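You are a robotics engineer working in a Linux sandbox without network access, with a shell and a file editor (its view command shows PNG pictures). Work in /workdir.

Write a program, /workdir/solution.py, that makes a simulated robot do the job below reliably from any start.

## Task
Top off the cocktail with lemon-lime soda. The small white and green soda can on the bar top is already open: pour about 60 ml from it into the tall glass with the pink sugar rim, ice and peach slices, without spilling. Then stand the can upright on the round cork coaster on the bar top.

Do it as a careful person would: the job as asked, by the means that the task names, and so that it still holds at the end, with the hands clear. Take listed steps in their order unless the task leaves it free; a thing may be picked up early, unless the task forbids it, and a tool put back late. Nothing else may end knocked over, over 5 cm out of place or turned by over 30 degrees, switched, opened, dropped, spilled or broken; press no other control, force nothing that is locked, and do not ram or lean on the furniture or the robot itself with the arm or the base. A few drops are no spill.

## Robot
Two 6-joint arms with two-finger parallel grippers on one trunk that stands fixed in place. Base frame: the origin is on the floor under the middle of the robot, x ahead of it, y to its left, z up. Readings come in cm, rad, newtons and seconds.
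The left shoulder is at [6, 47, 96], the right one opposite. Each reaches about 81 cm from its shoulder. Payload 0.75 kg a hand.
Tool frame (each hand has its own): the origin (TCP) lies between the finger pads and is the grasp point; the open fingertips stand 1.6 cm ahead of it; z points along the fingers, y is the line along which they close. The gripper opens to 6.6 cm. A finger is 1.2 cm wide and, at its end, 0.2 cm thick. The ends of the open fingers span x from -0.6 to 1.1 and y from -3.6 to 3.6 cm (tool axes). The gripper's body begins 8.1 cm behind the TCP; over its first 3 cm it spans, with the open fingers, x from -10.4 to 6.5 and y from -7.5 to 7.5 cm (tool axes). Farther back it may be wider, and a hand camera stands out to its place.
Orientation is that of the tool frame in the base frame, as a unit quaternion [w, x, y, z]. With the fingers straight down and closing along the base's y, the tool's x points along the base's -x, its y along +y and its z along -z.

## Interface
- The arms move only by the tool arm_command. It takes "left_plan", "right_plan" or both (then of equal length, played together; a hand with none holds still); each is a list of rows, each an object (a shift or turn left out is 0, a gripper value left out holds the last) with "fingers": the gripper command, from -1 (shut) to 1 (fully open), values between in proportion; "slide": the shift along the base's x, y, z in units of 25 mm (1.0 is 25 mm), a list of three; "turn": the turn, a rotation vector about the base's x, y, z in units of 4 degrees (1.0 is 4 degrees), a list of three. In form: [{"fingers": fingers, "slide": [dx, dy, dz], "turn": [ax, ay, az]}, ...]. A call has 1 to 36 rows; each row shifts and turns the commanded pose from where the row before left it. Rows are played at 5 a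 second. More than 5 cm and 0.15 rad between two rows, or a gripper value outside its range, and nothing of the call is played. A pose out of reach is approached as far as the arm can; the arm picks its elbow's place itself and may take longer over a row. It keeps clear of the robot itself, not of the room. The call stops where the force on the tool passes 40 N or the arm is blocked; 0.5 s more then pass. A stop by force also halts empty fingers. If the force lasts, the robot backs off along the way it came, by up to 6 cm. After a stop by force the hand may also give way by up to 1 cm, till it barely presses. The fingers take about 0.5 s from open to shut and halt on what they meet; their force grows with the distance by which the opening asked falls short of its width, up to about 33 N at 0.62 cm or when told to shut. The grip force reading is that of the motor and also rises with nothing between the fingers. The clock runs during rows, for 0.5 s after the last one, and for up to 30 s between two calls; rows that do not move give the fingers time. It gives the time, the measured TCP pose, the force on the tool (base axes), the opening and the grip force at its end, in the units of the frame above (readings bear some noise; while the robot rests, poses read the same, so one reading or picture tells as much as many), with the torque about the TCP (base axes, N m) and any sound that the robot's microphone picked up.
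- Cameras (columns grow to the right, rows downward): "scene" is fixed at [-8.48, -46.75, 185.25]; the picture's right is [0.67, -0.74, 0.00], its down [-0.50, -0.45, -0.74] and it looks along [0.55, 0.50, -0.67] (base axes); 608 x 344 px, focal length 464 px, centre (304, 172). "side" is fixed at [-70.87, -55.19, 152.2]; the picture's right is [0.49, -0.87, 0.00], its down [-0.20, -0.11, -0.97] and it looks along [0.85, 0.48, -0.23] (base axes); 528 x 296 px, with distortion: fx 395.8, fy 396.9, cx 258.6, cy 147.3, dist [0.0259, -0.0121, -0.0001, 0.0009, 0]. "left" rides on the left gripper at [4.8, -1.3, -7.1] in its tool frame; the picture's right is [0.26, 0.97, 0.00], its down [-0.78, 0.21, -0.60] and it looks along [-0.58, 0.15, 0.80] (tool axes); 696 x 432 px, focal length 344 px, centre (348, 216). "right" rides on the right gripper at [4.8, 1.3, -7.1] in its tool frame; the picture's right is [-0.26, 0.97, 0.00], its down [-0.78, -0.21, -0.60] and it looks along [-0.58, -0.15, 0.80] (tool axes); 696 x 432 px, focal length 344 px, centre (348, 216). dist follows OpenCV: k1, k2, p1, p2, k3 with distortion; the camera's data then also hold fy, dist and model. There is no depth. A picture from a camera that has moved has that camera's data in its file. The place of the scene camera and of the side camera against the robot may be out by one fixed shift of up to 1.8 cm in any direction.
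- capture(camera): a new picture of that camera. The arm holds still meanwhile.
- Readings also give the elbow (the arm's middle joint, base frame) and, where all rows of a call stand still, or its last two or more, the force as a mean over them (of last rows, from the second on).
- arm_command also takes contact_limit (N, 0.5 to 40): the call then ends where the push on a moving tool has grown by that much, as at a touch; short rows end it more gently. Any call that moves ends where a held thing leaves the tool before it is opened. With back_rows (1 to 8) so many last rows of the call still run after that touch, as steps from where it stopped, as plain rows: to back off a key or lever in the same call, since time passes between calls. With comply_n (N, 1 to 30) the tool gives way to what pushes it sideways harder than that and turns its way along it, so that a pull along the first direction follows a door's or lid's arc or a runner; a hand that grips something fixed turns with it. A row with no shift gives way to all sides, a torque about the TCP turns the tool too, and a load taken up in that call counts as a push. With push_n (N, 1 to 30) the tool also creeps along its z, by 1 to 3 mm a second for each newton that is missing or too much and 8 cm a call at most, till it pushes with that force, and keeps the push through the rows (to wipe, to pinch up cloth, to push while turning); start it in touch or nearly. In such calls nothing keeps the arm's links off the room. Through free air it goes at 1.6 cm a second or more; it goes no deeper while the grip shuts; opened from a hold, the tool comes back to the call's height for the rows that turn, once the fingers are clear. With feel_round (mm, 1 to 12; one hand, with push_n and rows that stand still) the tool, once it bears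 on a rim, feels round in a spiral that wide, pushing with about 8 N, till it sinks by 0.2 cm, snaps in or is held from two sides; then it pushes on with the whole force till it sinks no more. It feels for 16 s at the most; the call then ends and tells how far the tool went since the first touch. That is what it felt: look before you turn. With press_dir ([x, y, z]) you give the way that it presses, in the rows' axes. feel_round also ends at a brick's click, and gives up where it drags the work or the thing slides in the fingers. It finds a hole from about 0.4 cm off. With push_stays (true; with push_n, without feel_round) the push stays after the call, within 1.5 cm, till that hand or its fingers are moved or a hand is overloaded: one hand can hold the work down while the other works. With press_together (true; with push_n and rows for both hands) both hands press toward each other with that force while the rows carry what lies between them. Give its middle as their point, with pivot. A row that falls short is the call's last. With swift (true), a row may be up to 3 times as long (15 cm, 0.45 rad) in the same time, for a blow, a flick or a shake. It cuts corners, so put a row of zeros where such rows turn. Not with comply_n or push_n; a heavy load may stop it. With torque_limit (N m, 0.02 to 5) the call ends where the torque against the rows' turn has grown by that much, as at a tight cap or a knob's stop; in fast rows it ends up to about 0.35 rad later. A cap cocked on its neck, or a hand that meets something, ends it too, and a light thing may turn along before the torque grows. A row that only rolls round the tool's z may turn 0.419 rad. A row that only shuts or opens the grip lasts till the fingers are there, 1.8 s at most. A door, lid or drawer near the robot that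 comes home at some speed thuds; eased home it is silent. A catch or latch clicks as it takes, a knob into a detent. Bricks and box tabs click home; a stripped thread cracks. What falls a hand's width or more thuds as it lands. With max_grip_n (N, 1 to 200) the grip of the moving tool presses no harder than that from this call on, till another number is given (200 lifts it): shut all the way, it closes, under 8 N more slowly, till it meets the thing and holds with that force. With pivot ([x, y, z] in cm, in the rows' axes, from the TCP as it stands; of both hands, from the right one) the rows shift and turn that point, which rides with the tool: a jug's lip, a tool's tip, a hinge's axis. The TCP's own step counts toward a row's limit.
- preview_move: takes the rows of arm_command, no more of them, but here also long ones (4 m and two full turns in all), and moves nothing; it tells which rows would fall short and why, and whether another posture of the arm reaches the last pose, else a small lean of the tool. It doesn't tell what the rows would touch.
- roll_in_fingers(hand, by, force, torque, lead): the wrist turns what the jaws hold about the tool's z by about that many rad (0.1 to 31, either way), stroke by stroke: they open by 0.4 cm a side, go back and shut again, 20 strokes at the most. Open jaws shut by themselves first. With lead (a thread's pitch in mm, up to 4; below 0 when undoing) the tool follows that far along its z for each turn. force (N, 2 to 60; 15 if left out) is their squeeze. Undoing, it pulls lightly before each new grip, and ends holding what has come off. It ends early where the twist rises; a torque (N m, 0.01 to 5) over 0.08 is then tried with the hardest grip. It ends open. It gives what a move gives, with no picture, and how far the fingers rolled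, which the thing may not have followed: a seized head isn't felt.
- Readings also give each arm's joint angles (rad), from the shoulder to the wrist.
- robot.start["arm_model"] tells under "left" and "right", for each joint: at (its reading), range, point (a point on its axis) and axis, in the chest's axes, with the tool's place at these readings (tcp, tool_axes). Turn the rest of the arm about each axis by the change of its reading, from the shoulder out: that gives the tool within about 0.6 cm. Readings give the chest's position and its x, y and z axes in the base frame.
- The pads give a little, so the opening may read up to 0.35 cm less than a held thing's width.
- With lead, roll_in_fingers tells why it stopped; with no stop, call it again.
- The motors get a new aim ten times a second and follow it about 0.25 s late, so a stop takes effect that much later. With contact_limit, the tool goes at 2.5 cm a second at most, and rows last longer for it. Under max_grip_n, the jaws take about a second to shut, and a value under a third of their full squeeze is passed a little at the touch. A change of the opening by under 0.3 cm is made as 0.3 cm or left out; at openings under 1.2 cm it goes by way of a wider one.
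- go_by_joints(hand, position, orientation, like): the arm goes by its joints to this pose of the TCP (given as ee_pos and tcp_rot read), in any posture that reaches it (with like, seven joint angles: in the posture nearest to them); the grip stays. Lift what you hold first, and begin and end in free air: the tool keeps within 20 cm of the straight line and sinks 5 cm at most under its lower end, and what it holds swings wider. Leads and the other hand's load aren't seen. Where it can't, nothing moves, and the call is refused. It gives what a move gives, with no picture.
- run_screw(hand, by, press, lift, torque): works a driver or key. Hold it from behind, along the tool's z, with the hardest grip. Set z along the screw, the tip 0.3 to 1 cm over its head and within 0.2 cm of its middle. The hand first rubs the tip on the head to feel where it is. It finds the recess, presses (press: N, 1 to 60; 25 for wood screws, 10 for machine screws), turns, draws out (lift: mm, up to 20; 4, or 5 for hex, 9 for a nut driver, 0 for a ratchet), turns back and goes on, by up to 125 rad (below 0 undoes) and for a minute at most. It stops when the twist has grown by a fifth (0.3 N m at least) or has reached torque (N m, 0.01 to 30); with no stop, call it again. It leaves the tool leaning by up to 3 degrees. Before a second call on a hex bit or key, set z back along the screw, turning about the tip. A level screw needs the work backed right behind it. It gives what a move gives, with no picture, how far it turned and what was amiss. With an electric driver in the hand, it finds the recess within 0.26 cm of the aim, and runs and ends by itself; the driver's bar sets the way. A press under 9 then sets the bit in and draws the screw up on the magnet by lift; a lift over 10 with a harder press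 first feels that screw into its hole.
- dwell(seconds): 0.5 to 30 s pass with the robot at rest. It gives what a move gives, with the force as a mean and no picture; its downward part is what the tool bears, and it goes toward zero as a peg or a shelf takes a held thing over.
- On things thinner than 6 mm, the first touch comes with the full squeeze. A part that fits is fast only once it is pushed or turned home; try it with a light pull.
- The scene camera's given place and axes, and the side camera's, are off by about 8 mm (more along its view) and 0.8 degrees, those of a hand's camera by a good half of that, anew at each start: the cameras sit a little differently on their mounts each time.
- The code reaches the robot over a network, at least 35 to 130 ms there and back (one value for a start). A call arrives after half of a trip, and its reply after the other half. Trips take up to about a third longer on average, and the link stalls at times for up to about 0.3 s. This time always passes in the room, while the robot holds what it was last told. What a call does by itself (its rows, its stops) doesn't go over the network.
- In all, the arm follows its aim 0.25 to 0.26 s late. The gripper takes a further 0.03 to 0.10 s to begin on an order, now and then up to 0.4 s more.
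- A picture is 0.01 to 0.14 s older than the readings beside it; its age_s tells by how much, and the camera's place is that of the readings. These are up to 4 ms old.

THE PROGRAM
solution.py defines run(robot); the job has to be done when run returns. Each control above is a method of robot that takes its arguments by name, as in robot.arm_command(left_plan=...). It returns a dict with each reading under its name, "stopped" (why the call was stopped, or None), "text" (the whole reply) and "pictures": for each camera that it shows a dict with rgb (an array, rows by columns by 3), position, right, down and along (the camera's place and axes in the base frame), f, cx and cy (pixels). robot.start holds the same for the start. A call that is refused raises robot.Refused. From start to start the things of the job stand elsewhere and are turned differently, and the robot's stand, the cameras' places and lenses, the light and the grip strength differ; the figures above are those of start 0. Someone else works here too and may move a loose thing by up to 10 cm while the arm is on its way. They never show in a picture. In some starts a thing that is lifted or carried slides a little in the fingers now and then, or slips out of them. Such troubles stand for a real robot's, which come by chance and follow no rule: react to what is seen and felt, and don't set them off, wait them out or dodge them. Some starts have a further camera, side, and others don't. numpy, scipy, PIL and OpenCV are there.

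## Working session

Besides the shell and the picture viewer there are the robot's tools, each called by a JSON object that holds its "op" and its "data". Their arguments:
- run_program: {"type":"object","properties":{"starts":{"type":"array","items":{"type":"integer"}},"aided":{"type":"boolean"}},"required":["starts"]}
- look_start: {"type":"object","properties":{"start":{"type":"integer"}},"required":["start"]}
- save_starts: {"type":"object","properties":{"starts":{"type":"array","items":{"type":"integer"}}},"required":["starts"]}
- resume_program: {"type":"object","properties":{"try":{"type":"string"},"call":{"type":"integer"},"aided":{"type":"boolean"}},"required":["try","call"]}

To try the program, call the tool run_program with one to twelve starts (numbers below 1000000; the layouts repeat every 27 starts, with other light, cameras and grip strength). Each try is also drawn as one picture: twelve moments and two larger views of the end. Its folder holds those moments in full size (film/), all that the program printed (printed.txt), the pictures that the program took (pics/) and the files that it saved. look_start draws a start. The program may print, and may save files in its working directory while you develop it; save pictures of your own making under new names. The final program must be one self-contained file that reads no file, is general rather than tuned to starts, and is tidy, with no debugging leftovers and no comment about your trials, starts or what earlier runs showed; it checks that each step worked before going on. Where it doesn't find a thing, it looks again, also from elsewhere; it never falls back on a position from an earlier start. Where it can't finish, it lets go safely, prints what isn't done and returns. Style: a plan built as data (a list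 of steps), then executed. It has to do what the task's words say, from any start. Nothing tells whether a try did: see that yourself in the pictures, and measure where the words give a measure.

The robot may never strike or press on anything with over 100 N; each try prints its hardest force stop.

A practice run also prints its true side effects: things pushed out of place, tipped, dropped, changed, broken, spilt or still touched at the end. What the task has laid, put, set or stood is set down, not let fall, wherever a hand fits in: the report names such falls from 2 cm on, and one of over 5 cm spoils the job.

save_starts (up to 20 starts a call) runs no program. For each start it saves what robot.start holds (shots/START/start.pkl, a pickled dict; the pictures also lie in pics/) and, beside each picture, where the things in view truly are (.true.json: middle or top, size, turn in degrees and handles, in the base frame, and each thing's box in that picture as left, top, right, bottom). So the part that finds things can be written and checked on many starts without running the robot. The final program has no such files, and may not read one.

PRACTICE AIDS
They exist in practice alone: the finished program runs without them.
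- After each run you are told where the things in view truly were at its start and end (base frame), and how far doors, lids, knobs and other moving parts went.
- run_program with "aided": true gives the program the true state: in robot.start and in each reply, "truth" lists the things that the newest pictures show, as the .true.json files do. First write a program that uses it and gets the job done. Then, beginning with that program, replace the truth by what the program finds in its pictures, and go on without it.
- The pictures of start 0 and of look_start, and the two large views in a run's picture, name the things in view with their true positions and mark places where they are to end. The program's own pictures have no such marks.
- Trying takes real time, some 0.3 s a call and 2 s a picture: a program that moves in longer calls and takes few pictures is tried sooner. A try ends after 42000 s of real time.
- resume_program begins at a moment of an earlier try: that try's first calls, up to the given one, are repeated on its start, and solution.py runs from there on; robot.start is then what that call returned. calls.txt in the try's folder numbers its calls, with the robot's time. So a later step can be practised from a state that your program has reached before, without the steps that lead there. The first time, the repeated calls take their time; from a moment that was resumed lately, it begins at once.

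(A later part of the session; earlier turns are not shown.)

```bash
cd /workdir && wc -l src/*.py tools/*.py && cat src/a_head.py src/b_vision.py
```

```text
  100 src/a_head.py
  240 src/b_vision.py
  258 src/c_motion.py
  453 src/d_job.py
  115 src/dev_log.py
   13 tools/crop.py
   15 tools/crops.py
   86 tools/fake.py
   14 tools/grid.py
   10 tools/layouts.py
   16 tools/logs.py
   34 tools/lv.py
    8 tools/lv2.py
   10 tools/mont.py
   11 tools/show.py
   12 tools/summ.py
    9 tools/t1.py
   14 tools/t_clear.py
   12 tools/t_fits.py
   11 tools/t_glass.py
   15 tools/t_hand.py
   33 tools/t_head.py
   19 tools/t_held.py
   15 tools/t_held2.py
   13 tools/t_held3.py
   25 tools/t_held4.py
   11 tools/t_held5.py
    8 tools/t_lay.py
   12 tools/t_pourview.py
   15 tools/t_survey.py
   23 tools/t_tune.py
   18 tools/t_unwrap.py
   17 tools/t_unwrap2.py
   14 tools/vis.py
 1679 total
"""Top off the cocktail with 60 ml of soda, then stand the can on the coaster.

One hand takes the can from the side, first turning it on the bar until its mouth
lies towards a finger, and pours by rolling. The other hand's camera watches: it
lines the can up with the glass and reads the level of the drink.
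Lengths are in cm, volumes in ml, and angles in degrees except for joint angles.
"""
from collections import Counter, namedtuple
from itertools import product

import cv2
import numpy as np
from scipy.ndimage import gaussian_filter1d, uniform_filter1d
from scipy.spatial.transform import Rotation

UP = np.array([0.0, 0.0, 1.0])


class Failed(Exception):
    """A step could not be done."""


# ---------------------------------------------------------------- geometry

def unit(v):
    return v / np.linalg.norm(v, axis=-1, keepdims=True)


def spin(vector):
    """Rotation matrix of a rotation vector (rad)."""
    return cv2.Rodrigues(np.asarray(vector, float))[0]


def turn_of(matrix):
    """Rotation vector (rad) of a rotation matrix."""
    return Rotation.from_matrix(matrix).as_rotvec()


def yawed(angle):
    return spin(UP * np.radians(angle))


def pitched(angle):
    return spin([0.0, np.radians(angle), 0.0])


def heading(angle):
    return yawed(angle)[:, 0]


def bearing(vector):
    return float(np.degrees(np.arctan2(vector[1], vector[0])))


def wrap(angle):
    return (angle + 180.0) % 360.0 - 180.0


def span(vector):
    """Length of the level part of a vector."""
    return float(np.hypot(vector[0], vector[1]))


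def lean(axis):
    """Angle between a direction and the vertical."""
    return float(np.degrees(np.arccos(np.clip(axis[2], -1.0, 1.0))))


class Pose(namedtuple("Pose", "p R")):
    """A frame: its origin p and its axes, the columns of R."""

    def __matmul__(self, other):
        return Pose(self.p + self.R @ other.p, self.R @ other.R)

    def inverse(self):
        return Pose(-self.R.T @ self.p, self.R.T)

    def carry(self, points):
        return np.asarray(points, float) @ self.R.T + self.p

    def shifted(self, by):
        return Pose(self.p + by, self.R)


def upright(foot, yaw=0.0):
    return Pose(np.array(foot, float), yawed(yaw))


def hand_pose(point, azimuth, pitch):
    """Tool at a point, its fingers heading along azimuth and dipping by pitch."""
    return Pose(np.array(point, float), yawed(azimuth) @ pitched(90.0 + pitch))


def blend(a, b, share):
    return Pose(a.p + share * (b.p - a.p), spin(share * turn_of(b.R @ a.R.T)) @ a.R)


def gap(a, b):
    """Distance and angle between two poses."""
    return np.linalg.norm(b.p - a.p), np.degrees(np.linalg.norm(turn_of(b.R @ a.R.T)))


# ---------------------------------------------------------------- seeing

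BAR = 94.5                              # height of the bar top
WORK_MIDDLE = np.array([50.0, -8.0, BAR])
WORK_SPREAD = (26.0, 48.0)              # half the size of the part of the bar that is searched
YAWS = np.arange(0.0, 360.0, 3.0)
SWARM = 120                             # poses that compete in a fit

# A colour is a soft range of redness, yellowness and lightness, relative to the bar top.
ANY = (-9, -8, 8, 9)
COLOURS = {
    "teal": ((-9, -8, -0.25, -0.08), (-0.5, -0.3, 0.05, 0.2), (-9, -8, -0.3, 0.0)),
    "pink": ((0.05, 0.12, 0.3, 0.45), (-0.2, -0.08, 0.04, 0.1), (-1.3, -0.9, 0.3, 0.5)),
    "cork": ((0.02, 0.08, 0.2, 0.3), (0.08, 0.17, 0.35, 0.5), (-0.9, -0.55, 0.3, 0.5)),
    "peach": ((0.0, 0.08, 0.3, 0.42), (0.2, 0.4, 8, 9), (-1.2, -0.8, 8, 9)),
    "dusky": (ANY, ANY, (-1.3, -0.9, -0.35, -0.1)),
    "pale": ((-0.2, -0.1, 0.04, 0.1), (-0.3, -0.2, 0.08, 0.16), (-1.0, -0.5, 8, 9)),
}

# A round thing: its profile (radius, height) from the foot over the top, the weights of the
# circles at the profile's corners, and the weights of colours on its stretches and beside them.
Solid = namedtuple("Solid", "name profile circles outline paint beside")
CAN = Solid(
    "can", [(2.4, 0.0), (2.84, 0.83), (2.84, 2.4), (2.84, 3.2), (2.84, 8.62), (2.57, 9.9), (0.0, 9.9)],
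    circles={1: 0.1, 2: 0.15, 4: 0.15, 5: 0.3}, outline={1: 0.1, 3: 0.25},
    paint={(0, "teal"): -0.15, (1, "teal"): 0.6, (2, "teal"): -0.2, (3, "pale"): 0.15, (5, "teal"): -0.4},
    beside={(1, "teal"): -0.4})
GLASS = Solid(
    "glass", [(2.83, 0.0), (3.0, 0.63), (2.7, 1.93), (1.86, 4.4), (2.1, 8.0), (3.1, 11.9), (3.85, 15.9),
              (4.0, 20.35), (3.7, 22.55)],
    circles={0: 0.12, 2: 0.06, 7: 0.1, 8: 0.15}, outline={1: 0.08, 2: 0.04, 4: 0.04, 5: 0.04, 6: 0.04, 7: 0.15},
    paint={(7, "pink"): 0.6, (6, "pink"): -0.3, (1, "dusky"): 0.25, (2, "dusky"): -0.1, (4, "dusky"): 0.15,
           (4, "peach"): 0.3, (5, "peach"): 0.3},
    beside={(7, "pink"): -0.4, (1, "dusky"): -0.15, (4, "dusky"): -0.1})
COASTER = Solid(
    "coaster", [(5.0, 0.0), (5.0, 0.6), (3.0, 0.6), (0.0, 0.6)],
    circles={1: 0.4}, outline={}, paint={(1, "cork"): 0.7, (2, "cork"): 0.1}, beside={(0, "cork"): -0.7})

Marks = namedtuple("Marks", "points tangents weights")


def circle(radius, height, angles):
    return np.stack(np.broadcast_arrays(radius * np.cos(angles), radius * np.sin(angles), height), axis=-1)


def mirrored_lines(*lines):
    """Edge marks along polygonal lines and along their mirror images in y."""
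    points, tangents = [], []
    for line in [np.multiply(line, (1, side, 1)) for line in lines for side in (-1, 1)]:
        for a, b in zip(line, line[1:]):
            count = int(np.linalg.norm(b - a) / 0.12) + 1
            points += list(a + np.outer((np.arange(count) + 0.5) / count, b - a))
            tangents += [unit(b - a)] * count
    return {"edge": Marks(np.array(points), np.array(tangents), np.full(len(points), 1 / len(points)))}


LID = mirrored_lines(
    [(0.35, 0.4, 9.7), (-1.25, 0.6, 9.7), (-1.62, 0.35, 9.7), (-1.65, 0.0, 9.7)],
    [(0.55, 0.0, 9.65), (0.55, 0.45, 9.65), (1.45, 1.3, 9.65)],
    [(0.72, 0.0, 9.4), (0.9, 0.6, 9.4), (1.4, 0.88, 9.4), (1.9, 0.6, 9.4), (2.08, 0.0, 9.4)])
FINGERS = mirrored_lines(
    [(-0.7, 3.3, 0.0), (-0.45, 3.3, 1.6), (0.45, 3.3, 1.6)], [(0.45, 3.82, 1.6), (0.92, 4.1, 0.0)])


def marks_of(solid, away, above):
    """Where a solid shows edges and colours to an eye at (away, 0, above) in its frame."""
    profile, found = np.array(solid.profile), {}

    def limb(stretch, radius, height):
        """Angle from the front at which the surface turns out of sight."""
        widening, rise = profile[stretch + 1] - profile[stretch]
        return np.arccos(np.clip((radius + widening * (above - height) / max(rise, 1e-6)) / away, -1, 1))

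    def along(stretch, count):
        shares = (np.arange(count)[:, None] + 0.5) / count
        return (profile[stretch] + shares * (profile[stretch + 1] - profile[stretch])).T

    def add(kind, points, weight, tangents=0.0):
        points = points.reshape(-1, 3)
        found.setdefault(kind, []).append(
            (points, np.broadcast_to(tangents, points.shape), np.full(len(points), weight / len(points))))

    for corner, weight in solid.circles.items():
        radius, height = profile[corner]
        on_top = height == profile[-1, 1] and above > height
        angles = np.linspace(-0.97, 0.97, 40 if on_top else 20) * (np.pi if on_top else limb(max(corner - 1, 0), radius, height))
        add("edge", circle(radius, height, angles), weight, circle(1.0, 0.0, angles + np.pi / 2))
    for stretch, weight in solid.outline.items():
        radius, height = along(stretch, 8)
        widening, rise = unit(profile[stretch + 1] - profile[stretch])
        for side in (-1, 1):
            angles = side * limb(stretch, radius, height)
            add("edge", circle(radius, height, angles), weight / 2, circle(widening, rise, angles))
    for (stretch, colour), weight in solid.paint.items():
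        radius, height = along(stretch, 3)
        add(colour, circle(radius, height, np.linspace(-0.88, 0.88, 11)[:, None] * limb(stretch, radius, height)), weight)
    for (stretch, colour), weight in solid.beside.items():
        radius, height = along(stretch, 3)
        angles = np.array([-1.0, 1.0])[:, None] * limb(stretch, radius, height)
        if solid is COASTER:
            angles = np.linspace(-np.pi, np.pi, 12, endpoint=False)[:, None]
        add(colour, circle(radius + np.array([0.2, 0.9])[:, None, None], height, angles), weight)
    return {kind: Marks(*map(np.concatenate, zip(*parts))) for kind, parts in found.items()}


class View:
    """One picture, its camera, and the fitting of solids to it."""

    def __init__(self, picture, shift=0.0):
        self.camera = Pose(np.array(picture["position"]) + shift,
                           np.array([picture["right"], picture["down"], picture["along"]]).T)
        self.focal, self.centre = picture["f"], np.array([picture["cx"], picture["cy"]]) - 0.5
        self.rgb = picture["rgb"].astype(np.float32)
        self.log = np.log(self.rgb / self.bar_colour() + 0.12) - np.float32(np.log(1.12))
        self.maps = {}

    def pixels(self, points):
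        local = (points - self.camera.p) @ self.camera.R
        return self.focal * local[..., :2] / np.maximum(local[..., 2:], 0.1) + self.centre

    def sample(self, image, points):
        """Values of an image where points (rows by columns by 3) appear; zero outside it."""
        return cv2.remap(image, self.pixels(points).astype(np.float32), None, cv2.INTER_LINEAR)

    def bar_colour(self):
        colours = self.sample(self.rgb, grid(WORK_MIDDLE, (20, 35, 0), 0.7)[None])[0]
        colours = colours[(colours[:, 1] > 70) & (colours.max(axis=1) < 250)]
        if len(colours) < 100:
            colours = self.rgb[self.rgb.max(axis=2) < 250]
        return np.median(colours[colours[:, 1] >= 0.7 * np.percentile(colours[:, 1], 80)], axis=0)

    def map(self, kind, blur):
        """How much each pixel has of a colour, or its edge as a vector of twice the angle."""
        if (kind, blur) not in self.maps:
            if kind == "edge":
                smooth = cv2.GaussianBlur(self.log, (0, 0), blur)
                down, right = np.gradient(smooth * np.float32(blur ** 0.7), axis=(0, 1))
                doubled = np.dstack([(right ** 2 - down ** 2).sum(axis=2), (2 * right * down).sum(axis=2)])
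                strength = np.sqrt(np.linalg.norm(doubled, axis=2, keepdims=True)) + 1e-6
                image = doubled / (strength * (strength + 0.05))
            else:
                red, green, blue = cv2.split(cv2.GaussianBlur(self.log, (0, 0), 0.8))
                shares = [np.interp(channel, limits, (0, 1, 1, 0))
                          for channel, limits in zip((red - green, green - blue, green), COLOURS[kind])]
                image = cv2.GaussianBlur(np.prod(shares, axis=0), (0, 0), blur)
            self.maps[kind, blur] = image.astype(np.float32)
        return self.maps[kind, blur]

    def match(self, marks, origins, frames, coarseness):
        """How well the picture shows marks at each origin, with the rows of its frame as axes."""
        pixels = coarseness * self.focal / np.median(np.linalg.norm(origins - self.camera.p, axis=1))
        blur = 0.8 * 1.5 ** max(0, round(np.log(pixels / 0.8) / np.log(1.5)))
        total = np.zeros(len(origins))
        for kind, (points, tangents, weights) in marks.items():
            points = origins[:, None] + points @ frames
            values = self.sample(self.map(kind, blur), points)
            if kind == "edge":
                run = unit(self.pixels(points + 0.05 * tangents @ frames) - self.pixels(points) + 1e-9)
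                values = (values[..., 0] * (run[..., 1] ** 2 - run[..., 0] ** 2)
                          - values[..., 1] * 2 * run[..., 0] * run[..., 1])
            total += values @ weights
        return total

    def find(self, solid, guess, spread, sway=0.0):
        """Best pose of a solid within spread cm and about sway degrees of a guess, and its score."""
        def rate(places, coarseness):
            feet, tips = places[:, :3], places[:, 3:]
            axes = unit(guess.R[:, 2] + np.radians(sway) * tips @ guess.R[:, :2].T)
            above = ((self.camera.p - feet) * axes).sum(axis=1, keepdims=True)
            front = self.camera.p - feet - above * axes
            marks = marks_of(solid, np.median(np.linalg.norm(front, axis=1)), np.median(above))
            frames = np.stack([unit(front), np.cross(axes, unit(front)), axes], axis=1)
            stray = np.maximum(np.abs(feet - guess.p) - spread, 0.0).sum(axis=1)
            return self.match(marks, feet, frames, coarseness) - stray - 0.01 * (tips ** 2).sum(axis=1)

        step = max(0.3, (np.prod(np.maximum(spread, 0.5)) / 1200) ** (1 / 3))
        places = np.pad(grid(guess.p, spread, step), ((0, 0), (0, 2)))
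        best, score = evolve(rate, places[np.argsort(-rate(places, step / 3))],
                             np.r_[np.minimum(spread, step / 4), 0.5, 0.5])
        return Pose(best[:3], guess.R @ spin(np.radians(sway) * np.array([-best[4], best[3], 0.0]))), score

    def mouth(self, can):
        """How well the can's lid fits with its mouth turned to each of the YAWS."""
        frames = np.array([(can.R @ yawed(yaw - bearing(can.R[:, 0]))).T for yaw in YAWS])
        return np.max([self.match(LID, np.tile(origin, (len(YAWS), 1)), frames, 0.03)
                       for origin in grid(can.p, (0.21, 0.21, 0.0), 0.07)], axis=0)

    def mount_error(self, tool):
        """How far the open fingers appear from their place in the tool frame, and the score."""
        def rate(shifts, coarseness):
            return (self.match(FINGERS, tool.carry(shifts), tool.R.T, coarseness / 3)
                    - 0.02 * (shifts ** 2).sum(axis=1))

        shifts = grid(np.zeros(3), (1.3, 1.3, 1.3), 0.2)
        return evolve(rate, shifts[np.argsort(-rate(shifts, 0.2))], np.full(3, 0.05))


class Gauge:
    """Reads the drink's level, which shows as a thin line round the glass, darker and less red."""

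    HEIGHTS = np.arange(4.0, 18.0, 0.05)

    def __init__(self, view, glass):
        front = glass @ upright(np.zeros(3), bearing(glass.inverse().carry(view.camera.p)))
        radii = np.interp(self.HEIGHTS, *np.array(GLASS.profile).T[::-1])
        self.wall = front.carry(circle(radii[:, None], self.HEIGHTS[:, None], np.linspace(-1.25, 1.25, 48)))
        self.before = view.sample(view.log, self.wall)

    def level(self, view, lowest):
        """Height of a line, from lowest on, that is new since the first view; None if there is none."""
        now, marks = view.sample(view.log, self.wall), []
        for wall in (now, now - self.before):
            for shade, contrast in ((wall[..., 0], 0.03), (wall[..., 0] - wall[..., 1], 0.01)):
                dip = gaussian_filter1d(shade, 7.0, axis=0) - gaussian_filter1d(shade, 2.0, axis=0)
                marks.append(np.tanh(uniform_filter1d(dip, 3, axis=1) / contrast).mean(axis=1))
        line = np.mean(marks, axis=0) * (self.HEIGHTS >= lowest)
        return self.HEIGHTS[line.argmax()] if line.max() > 0.48 else None


def evolve(rate, ranked, jitter):
    """Best place and its merit, by differential evolution on ever finer pictures."""
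    random = np.random.default_rng(0)
    swarm = np.resize(ranked[:SWARM], (SWARM, len(jitter))) + random.normal(size=(SWARM, len(jitter))) * jitter
    for coarseness in (0.2, 0.1, 0.04):
        merit = rate(swarm, coarseness)
        for _ in range(14):
            leaders = swarm[random.choice(np.argsort(merit)[-SWARM // 6:], SWARM)]
            stride = random.uniform(0.2, 0.8, (SWARM, 1))
            trials = swarm + stride * (leaders - swarm + random.permutation(swarm) - random.permutation(swarm))
            rating = rate(trials, coarseness)
            better = rating > merit
            swarm[better], merit[better] = trials[better], rating[better]
    return swarm[merit.argmax()], merit.max()


def grid(middle, spread, step):
    ticks = [np.arange(-(half // step), half // step + 1) * step for half in spread]
    return middle + np.stack(np.meshgrid(*ticks), axis=-1).reshape(-1, 3)
```

```bash
cd /workdir && cat src/c_motion.py
```

```text
# ---------------------------------------------------------------- arms

# Balls (x, y, z, radius in the tool frame) that cover fingers, rail, mount, camera and wrist.
HAND_BALLS = np.array(
    [(x, side * y, z, r) for side in (-1, 1)
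     for x, y, z, r in ((0, 3.4, 0.8, 0.8), (0, 3.8, -1.5, 1.2), (0, 4.4, -4.0, 1.6), (0, 5.0, -6.5, 2.0),
                        (-2.0, 4.4, -5.0, 1.5), (0, 5.4, -9.6, 2.6), (0, 2.0, -9.6, 2.8))]
    + [(-4.5, 0, -11.0, 2.6), (-8.0, 0, -10.5, 3.0), (4.6, 0, -8.6, 2.2), (0, 0, -14.0, 4.0)])
LENS = np.array([4.8, 1.3, -7.1])       # the right hand's camera in the tool frame; the left one mirrors it
SHOULDER, ELBOW, WRIST = 1, 3, 5        # indices of the joints that bend
SHOULDER_LAG = 0.00062  # rad by which friction holds it back on the way up, per cm of reach
LOAD_SAG = 0.00010      # rad by which the can draws it down, per cm of reach
WRIST_BACK = 20.0       # distance from the fingers' grasp point to the wrist
STRETCH = 59.2          # from shoulder to wrist; a straighter arm reads its own friction as a collision
LEAST_GRIP = 4.8        # opening below which the fingers are not round the can


class Chain:
    """Forward and inverse kinematics of one arm."""

    def __init__(self, model, chest):
        self.at = np.array(model["at"])
        self.limits = np.array(model["range"])
        self.moving = [i for i, axis in enumerate(model["axis"]) if any(axis)]
        self.points = chest.carry(model["point"])
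        self.axes = np.array(model["axis"]) @ chest.R.T
        self.tool = chest @ Pose(np.array(model["tcp"]), np.array(model["tool_axes"]).T)

    def forward(self, q):
        """Tool pose, and a point and the axis of each joint."""
        frame, points, axes = upright(np.zeros(3)), [], []
        for i in self.moving:
            points.append(frame.carry(self.points[i]))
            axes.append(frame.R @ self.axes[i])
            turn = spin(axes[-1] * (q[i] - self.at[i]))
            frame = Pose(points[-1] - turn @ points[-1], turn) @ frame
        return frame @ self.tool, np.array(points), np.array(axes)

    def inverse(self, pose, seed):
        """Joint angles next to seed that reach the pose, or None."""
        q = np.array(seed, float)
        for _ in range(40):
            tool, points, axes = self.forward(q)
            error = np.r_[(pose.p - tool.p) / 30.0, turn_of(pose.R @ tool.R.T)]
            if np.linalg.norm(error) < 5e-4:
                return q
            jacobian = np.vstack([np.cross(axes, tool.p - points).T / 30.0, axes.T])
            step = jacobian.T @ np.linalg.solve(jacobian @ jacobian.T + 1e-3 * np.eye(6), error)
            q[self.moving] += step * min(1.0, 0.4 / np.abs(step).max())
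            q = np.clip(q, self.limits[:, 0], self.limits[:, 1])
        return None

    def trace(self, poses, seed):
        """Joint angles along a path, or None if it leaves the reach or flips the wrist."""
        track = []
        for pose in poses:
            seed = self.inverse(pose, seed)
            if seed is None or seed[ELBOW] < 0.3 or seed[WRIST] < 0.15:
                return None
            track.append(seed)
        return track


class Arm:
    """One arm: its readings, its paths and its commands."""

    def __init__(self, robot, name):
        start = robot.start
        chest = Pose(np.array(start["chest position"]), np.array(start["chest axes"]).T)
        self.robot, self.name = robot, name
        self.chain = Chain(start["arm_model"][name], chest)
        self.shoulder = self.chain.points[SHOULDER]
        self.inward = -np.sign(self.shoulder[1])  # sense of a turn towards the other arm
        self.held = None                          # pose of the can in the tool frame
        self.offset = np.zeros(3)                 # where this arm finds a thing, less its mapped place
        self.mount = np.zeros(3)                  # its camera's true place less the given one, tool axes
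        self.read(start)
        self.resync()
        self.rest = hand_pose(self.around(self.radial(WORK_MIDDLE), 25.0, BAR + 23.0), self.radial(WORK_MIDDLE), 65.0)

    def read(self, reply):
        w, x, y, z = reply[self.name + "_tcp_rot"]
        self.pose = Pose(np.array(reply[self.name + "_ee_pos"]),
                         Rotation.from_quat([x, y, z, w]).as_matrix())
        self.q = np.array(reply[self.name + "_joint angles"])
        self.opening = reply[self.name + "_grip_width"]
        self.clock = reply["clock"]

    def resync(self):
        """Take the measured pose as the commanded one, as the robot does after a stop."""
        self.aim = self.commanded = self.pose
        self.lead = 0.0

    def radial(self, point):
        return bearing(point - self.shoulder)

    def outward(self, point):
        return heading(self.radial(point))

    def reach(self, point):
        return span(point - self.shoulder)

    def around(self, azimuth, reach, height):
        return np.r_[(self.shoulder + reach * heading(azimuth))[:2], height]

    def slack(self, pose):
        """How much farther out the hand could be without straightening the arm."""
        wrist = pose.carry(-WRIST_BACK * UP) - self.shoulder
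        return np.sqrt(max(STRETCH ** 2 - wrist[2] ** 2, 0.0)) - span(wrist)

    def within_reach(self, pose):
        return pose.shifted(min(self.slack(pose), 0.0) * self.outward(pose.carry(-WRIST_BACK * UP)))

    def line(self, a, b, step=1.5, swing=4.0):
        """Poses along a straight line, easing in and out."""
        distance, angle = gap(a, b)
        count = int(np.ceil(1.3 * max(distance / step, angle / swing, 0.1)))
        shares = np.arange(1, count + 1) / count
        return [blend(a, b, s) for s in shares - 0.3 * np.sin(2 * np.pi * shares) / (2 * np.pi)]

    def arc(self, a, b, step=2.0, swing=5.0):
        """Poses along a sweep about the shoulder."""
        pivot = upright(np.r_[self.shoulder[:2], 0.0])
        first, last = self.radial(a.p), self.radial(b.p)
        flat_a, flat_b = ((pivot @ upright(np.zeros(3), azimuth)).inverse() @ pose
                          for azimuth, pose in ((first, a), (last, b)))
        distance, angle = gap(flat_a, flat_b)
        distance += np.radians(abs(last - first)) * max(flat_a.p[0], flat_b.p[0])
        count = int(np.ceil(max(distance / step, (angle + abs(last - first)) / swing, 1.0)))
        shares = np.arange(1, count + 1) / count
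        return [pivot @ upright(np.zeros(3), first + s * (last - first)) @ blend(flat_a, flat_b, s)
                for s in shares - 0.3 * np.sin(2 * np.pi * shares) / (2 * np.pi)]

    def balls(self, q):
        """Balls that cover the arm and what it holds."""
        tool, joints, _ = self.chain.forward(q)
        balls = [np.c_[tool.carry(HAND_BALLS[:, :3]), HAND_BALLS[:, 3]],
                 ball_row(joints[2], joints[4], 4.5), ball_row(joints[4], joints[5], 4.5)]
        if self.held is not None:
            balls.append(ball_row(*(tool @ self.held).carry([2.5 * UP, 7.5 * UP]), 3.4))
        return np.vstack(balls)

    def clearance(self, track, obstacles):
        """Least distance between the arm, along a joint track, and some balls."""
        own = np.vstack([self.balls(q) for q in track])[:, None]
        return (np.linalg.norm(own[..., :3] - obstacles[:, :3], axis=2) - own[..., 3] - obstacles[:, 3]).min()

    def route(self, goal, obstacles, margin=6.0):
        """A path to the goal that clears the obstacles: direct, else drawn in and raised."""
        start, best = self.aim, None
        ends = (start, goal)
        nearer = min(self.reach(end.p) for end in ends)
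        higher = max(end.p[2] for end in ends)
        ways = [[]]
        for reach, height in ((nearer, higher), (max(nearer - 6, 22), higher + 4),
                              (max(nearer - 14, 22), higher + 4), (max(nearer - 22, 22), higher + 8)):
            raised = [Pose(np.r_[end.p[:2], height], end.R) for end in ends]
            drawn_in = [Pose(self.around(self.radial(end.p), reach, height), end.R) for end in ends]
            ways += [raised, drawn_in, raised[:1] + drawn_in + raised[1:]]
        for way in ways:
            stops = [start] + way + [goal]
            path = [pose for a, b in zip(stops, stops[1:]) if max(gap(a, b)) > 0.1 for pose in self.arc(a, b)]
            track = self.chain.trace(path or [goal], self.q)
            if track is None:
                continue
            room = self.clearance(track, obstacles)
            if best is None or room > best[0]:
                best = (room, path or [goal])
            if room >= min(margin, self.clearance([self.q, track[-1]], obstacles) - 0.2):
                break
        if best is not None and best[0] > min(1.0, self.clearance([self.q], obstacles) - 0.2):
            return best[1]
        return None

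    def command(self, rows):
        """Play rows, and fail if they are stopped or the can is lost."""
        for first in range(0, len(rows), 36):
            reply = self.robot.arm_command(**{self.name + "_plan": rows[first:first + 36]})
            self.read(reply)
            if reply["stopped"]:
                self.resync()
            if self.held is not None and (self.opening < LEAST_GRIP or "left the tool" in str(reply["stopped"])):
                self.held = None
                raise Failed("the can slipped out of the fingers")
            if reply["stopped"]:
                raise Failed("the %s arm was stopped: %s" % (self.name, reply["stopped"]))

    def follow(self, path, trim=0.0):
        """Go along a path, leading the shoulder by what friction will hold it back."""
        rows, q, lifted = [], self.q, self.q[SHOULDER]
        for pose in path:
            q = self.chain.inverse(pose, q)
            if q is None:
                raise Failed("the %s arm cannot reach where it has to go" % self.name)
            wanted = self.lead
            if abs(q[SHOULDER] - lifted) > 0.004:
                rising, lifted = q[SHOULDER] < lifted, q[SHOULDER]
                wanted = self.reach(pose.p) * (SHOULDER_LAG * rising + LOAD_SAG * (self.held is not None))
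            repeats = 1 if pose is not path[-1] else int(abs(wanted - self.lead) / 0.02) + 1
            for _ in range(repeats):
                self.lead += np.clip(wanted - self.lead, -0.02, 0.02)
                order = q + trim
                order[SHOULDER] -= self.lead
                target = self.chain.forward(order)[0]
                rows += rows_between(self.commanded, target)
                self.commanded = target
        self.aim = path[-1]
        self.command(rows)

    def settle(self, within=0.3, tries=4):
        """Take out what the soft joints still lack of the pose aimed at."""
        trim = np.zeros(7)
        for _ in range(tries):
            distance, angle = gap(self.pose, self.aim)
            wanted = self.chain.inverse(self.aim, self.q)
            if (distance < within and angle < 1.5) or wanted is None:
                return
            lack = wanted - self.q
            if lack[SHOULDER] * (self.lead - 0.5 * SHOULDER_LAG * self.reach(self.aim.p)) > 0:
                lack[SHOULDER] = trim[SHOULDER] = 0.0
            trim = np.clip(trim + 0.8 * lack, -0.03, 0.03)
            self.follow([self.aim], trim)

    def move(self, goal, step=1.5):
        self.follow(self.line(self.aim, goal, step))

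    def lift(self, height, step=0.8):
        self.move(self.within_reach(self.aim.shifted(height * UP)), step)

    def grip(self, fingers):
        self.command([{"fingers": fingers}] * 5)

    def touch_down(self, deepest):
        """Sink in small steps until the hand stays behind, because what it holds stands."""
        lag = self.pose.p[2] - self.aim.p[2]
        for _ in range(int(deepest / 0.4)):
            self.follow([self.aim.shifted(-0.4 * UP)])
            behind = self.pose.p[2] - self.aim.p[2]
            lag = min(lag, behind)
            if behind > max(lag, 0.0) + 0.7:
                return
        raise Failed("the can did not come to stand")


def ball_row(a, b, radius):
    """Balls (x, y, z, radius) from one point to another."""
    centres = np.linspace(a, b, int(np.linalg.norm(b - a) / (0.7 * radius)) + 2)
    return np.c_[centres, np.full(len(centres), radius)]


def rows_between(a, b):
    """Rows of arm_command that take the commanded pose from a to b."""
    distance, angle = gap(a, b)
    count = int(max(distance / 4.5, angle / 8.0)) + 1
    return [{"slide": ((b.p - a.p) / 2.5 / count).tolist(),
             "turn": (np.degrees(turn_of(b.R @ a.R.T)) / 4.0 / count).tolist()}] * count
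```

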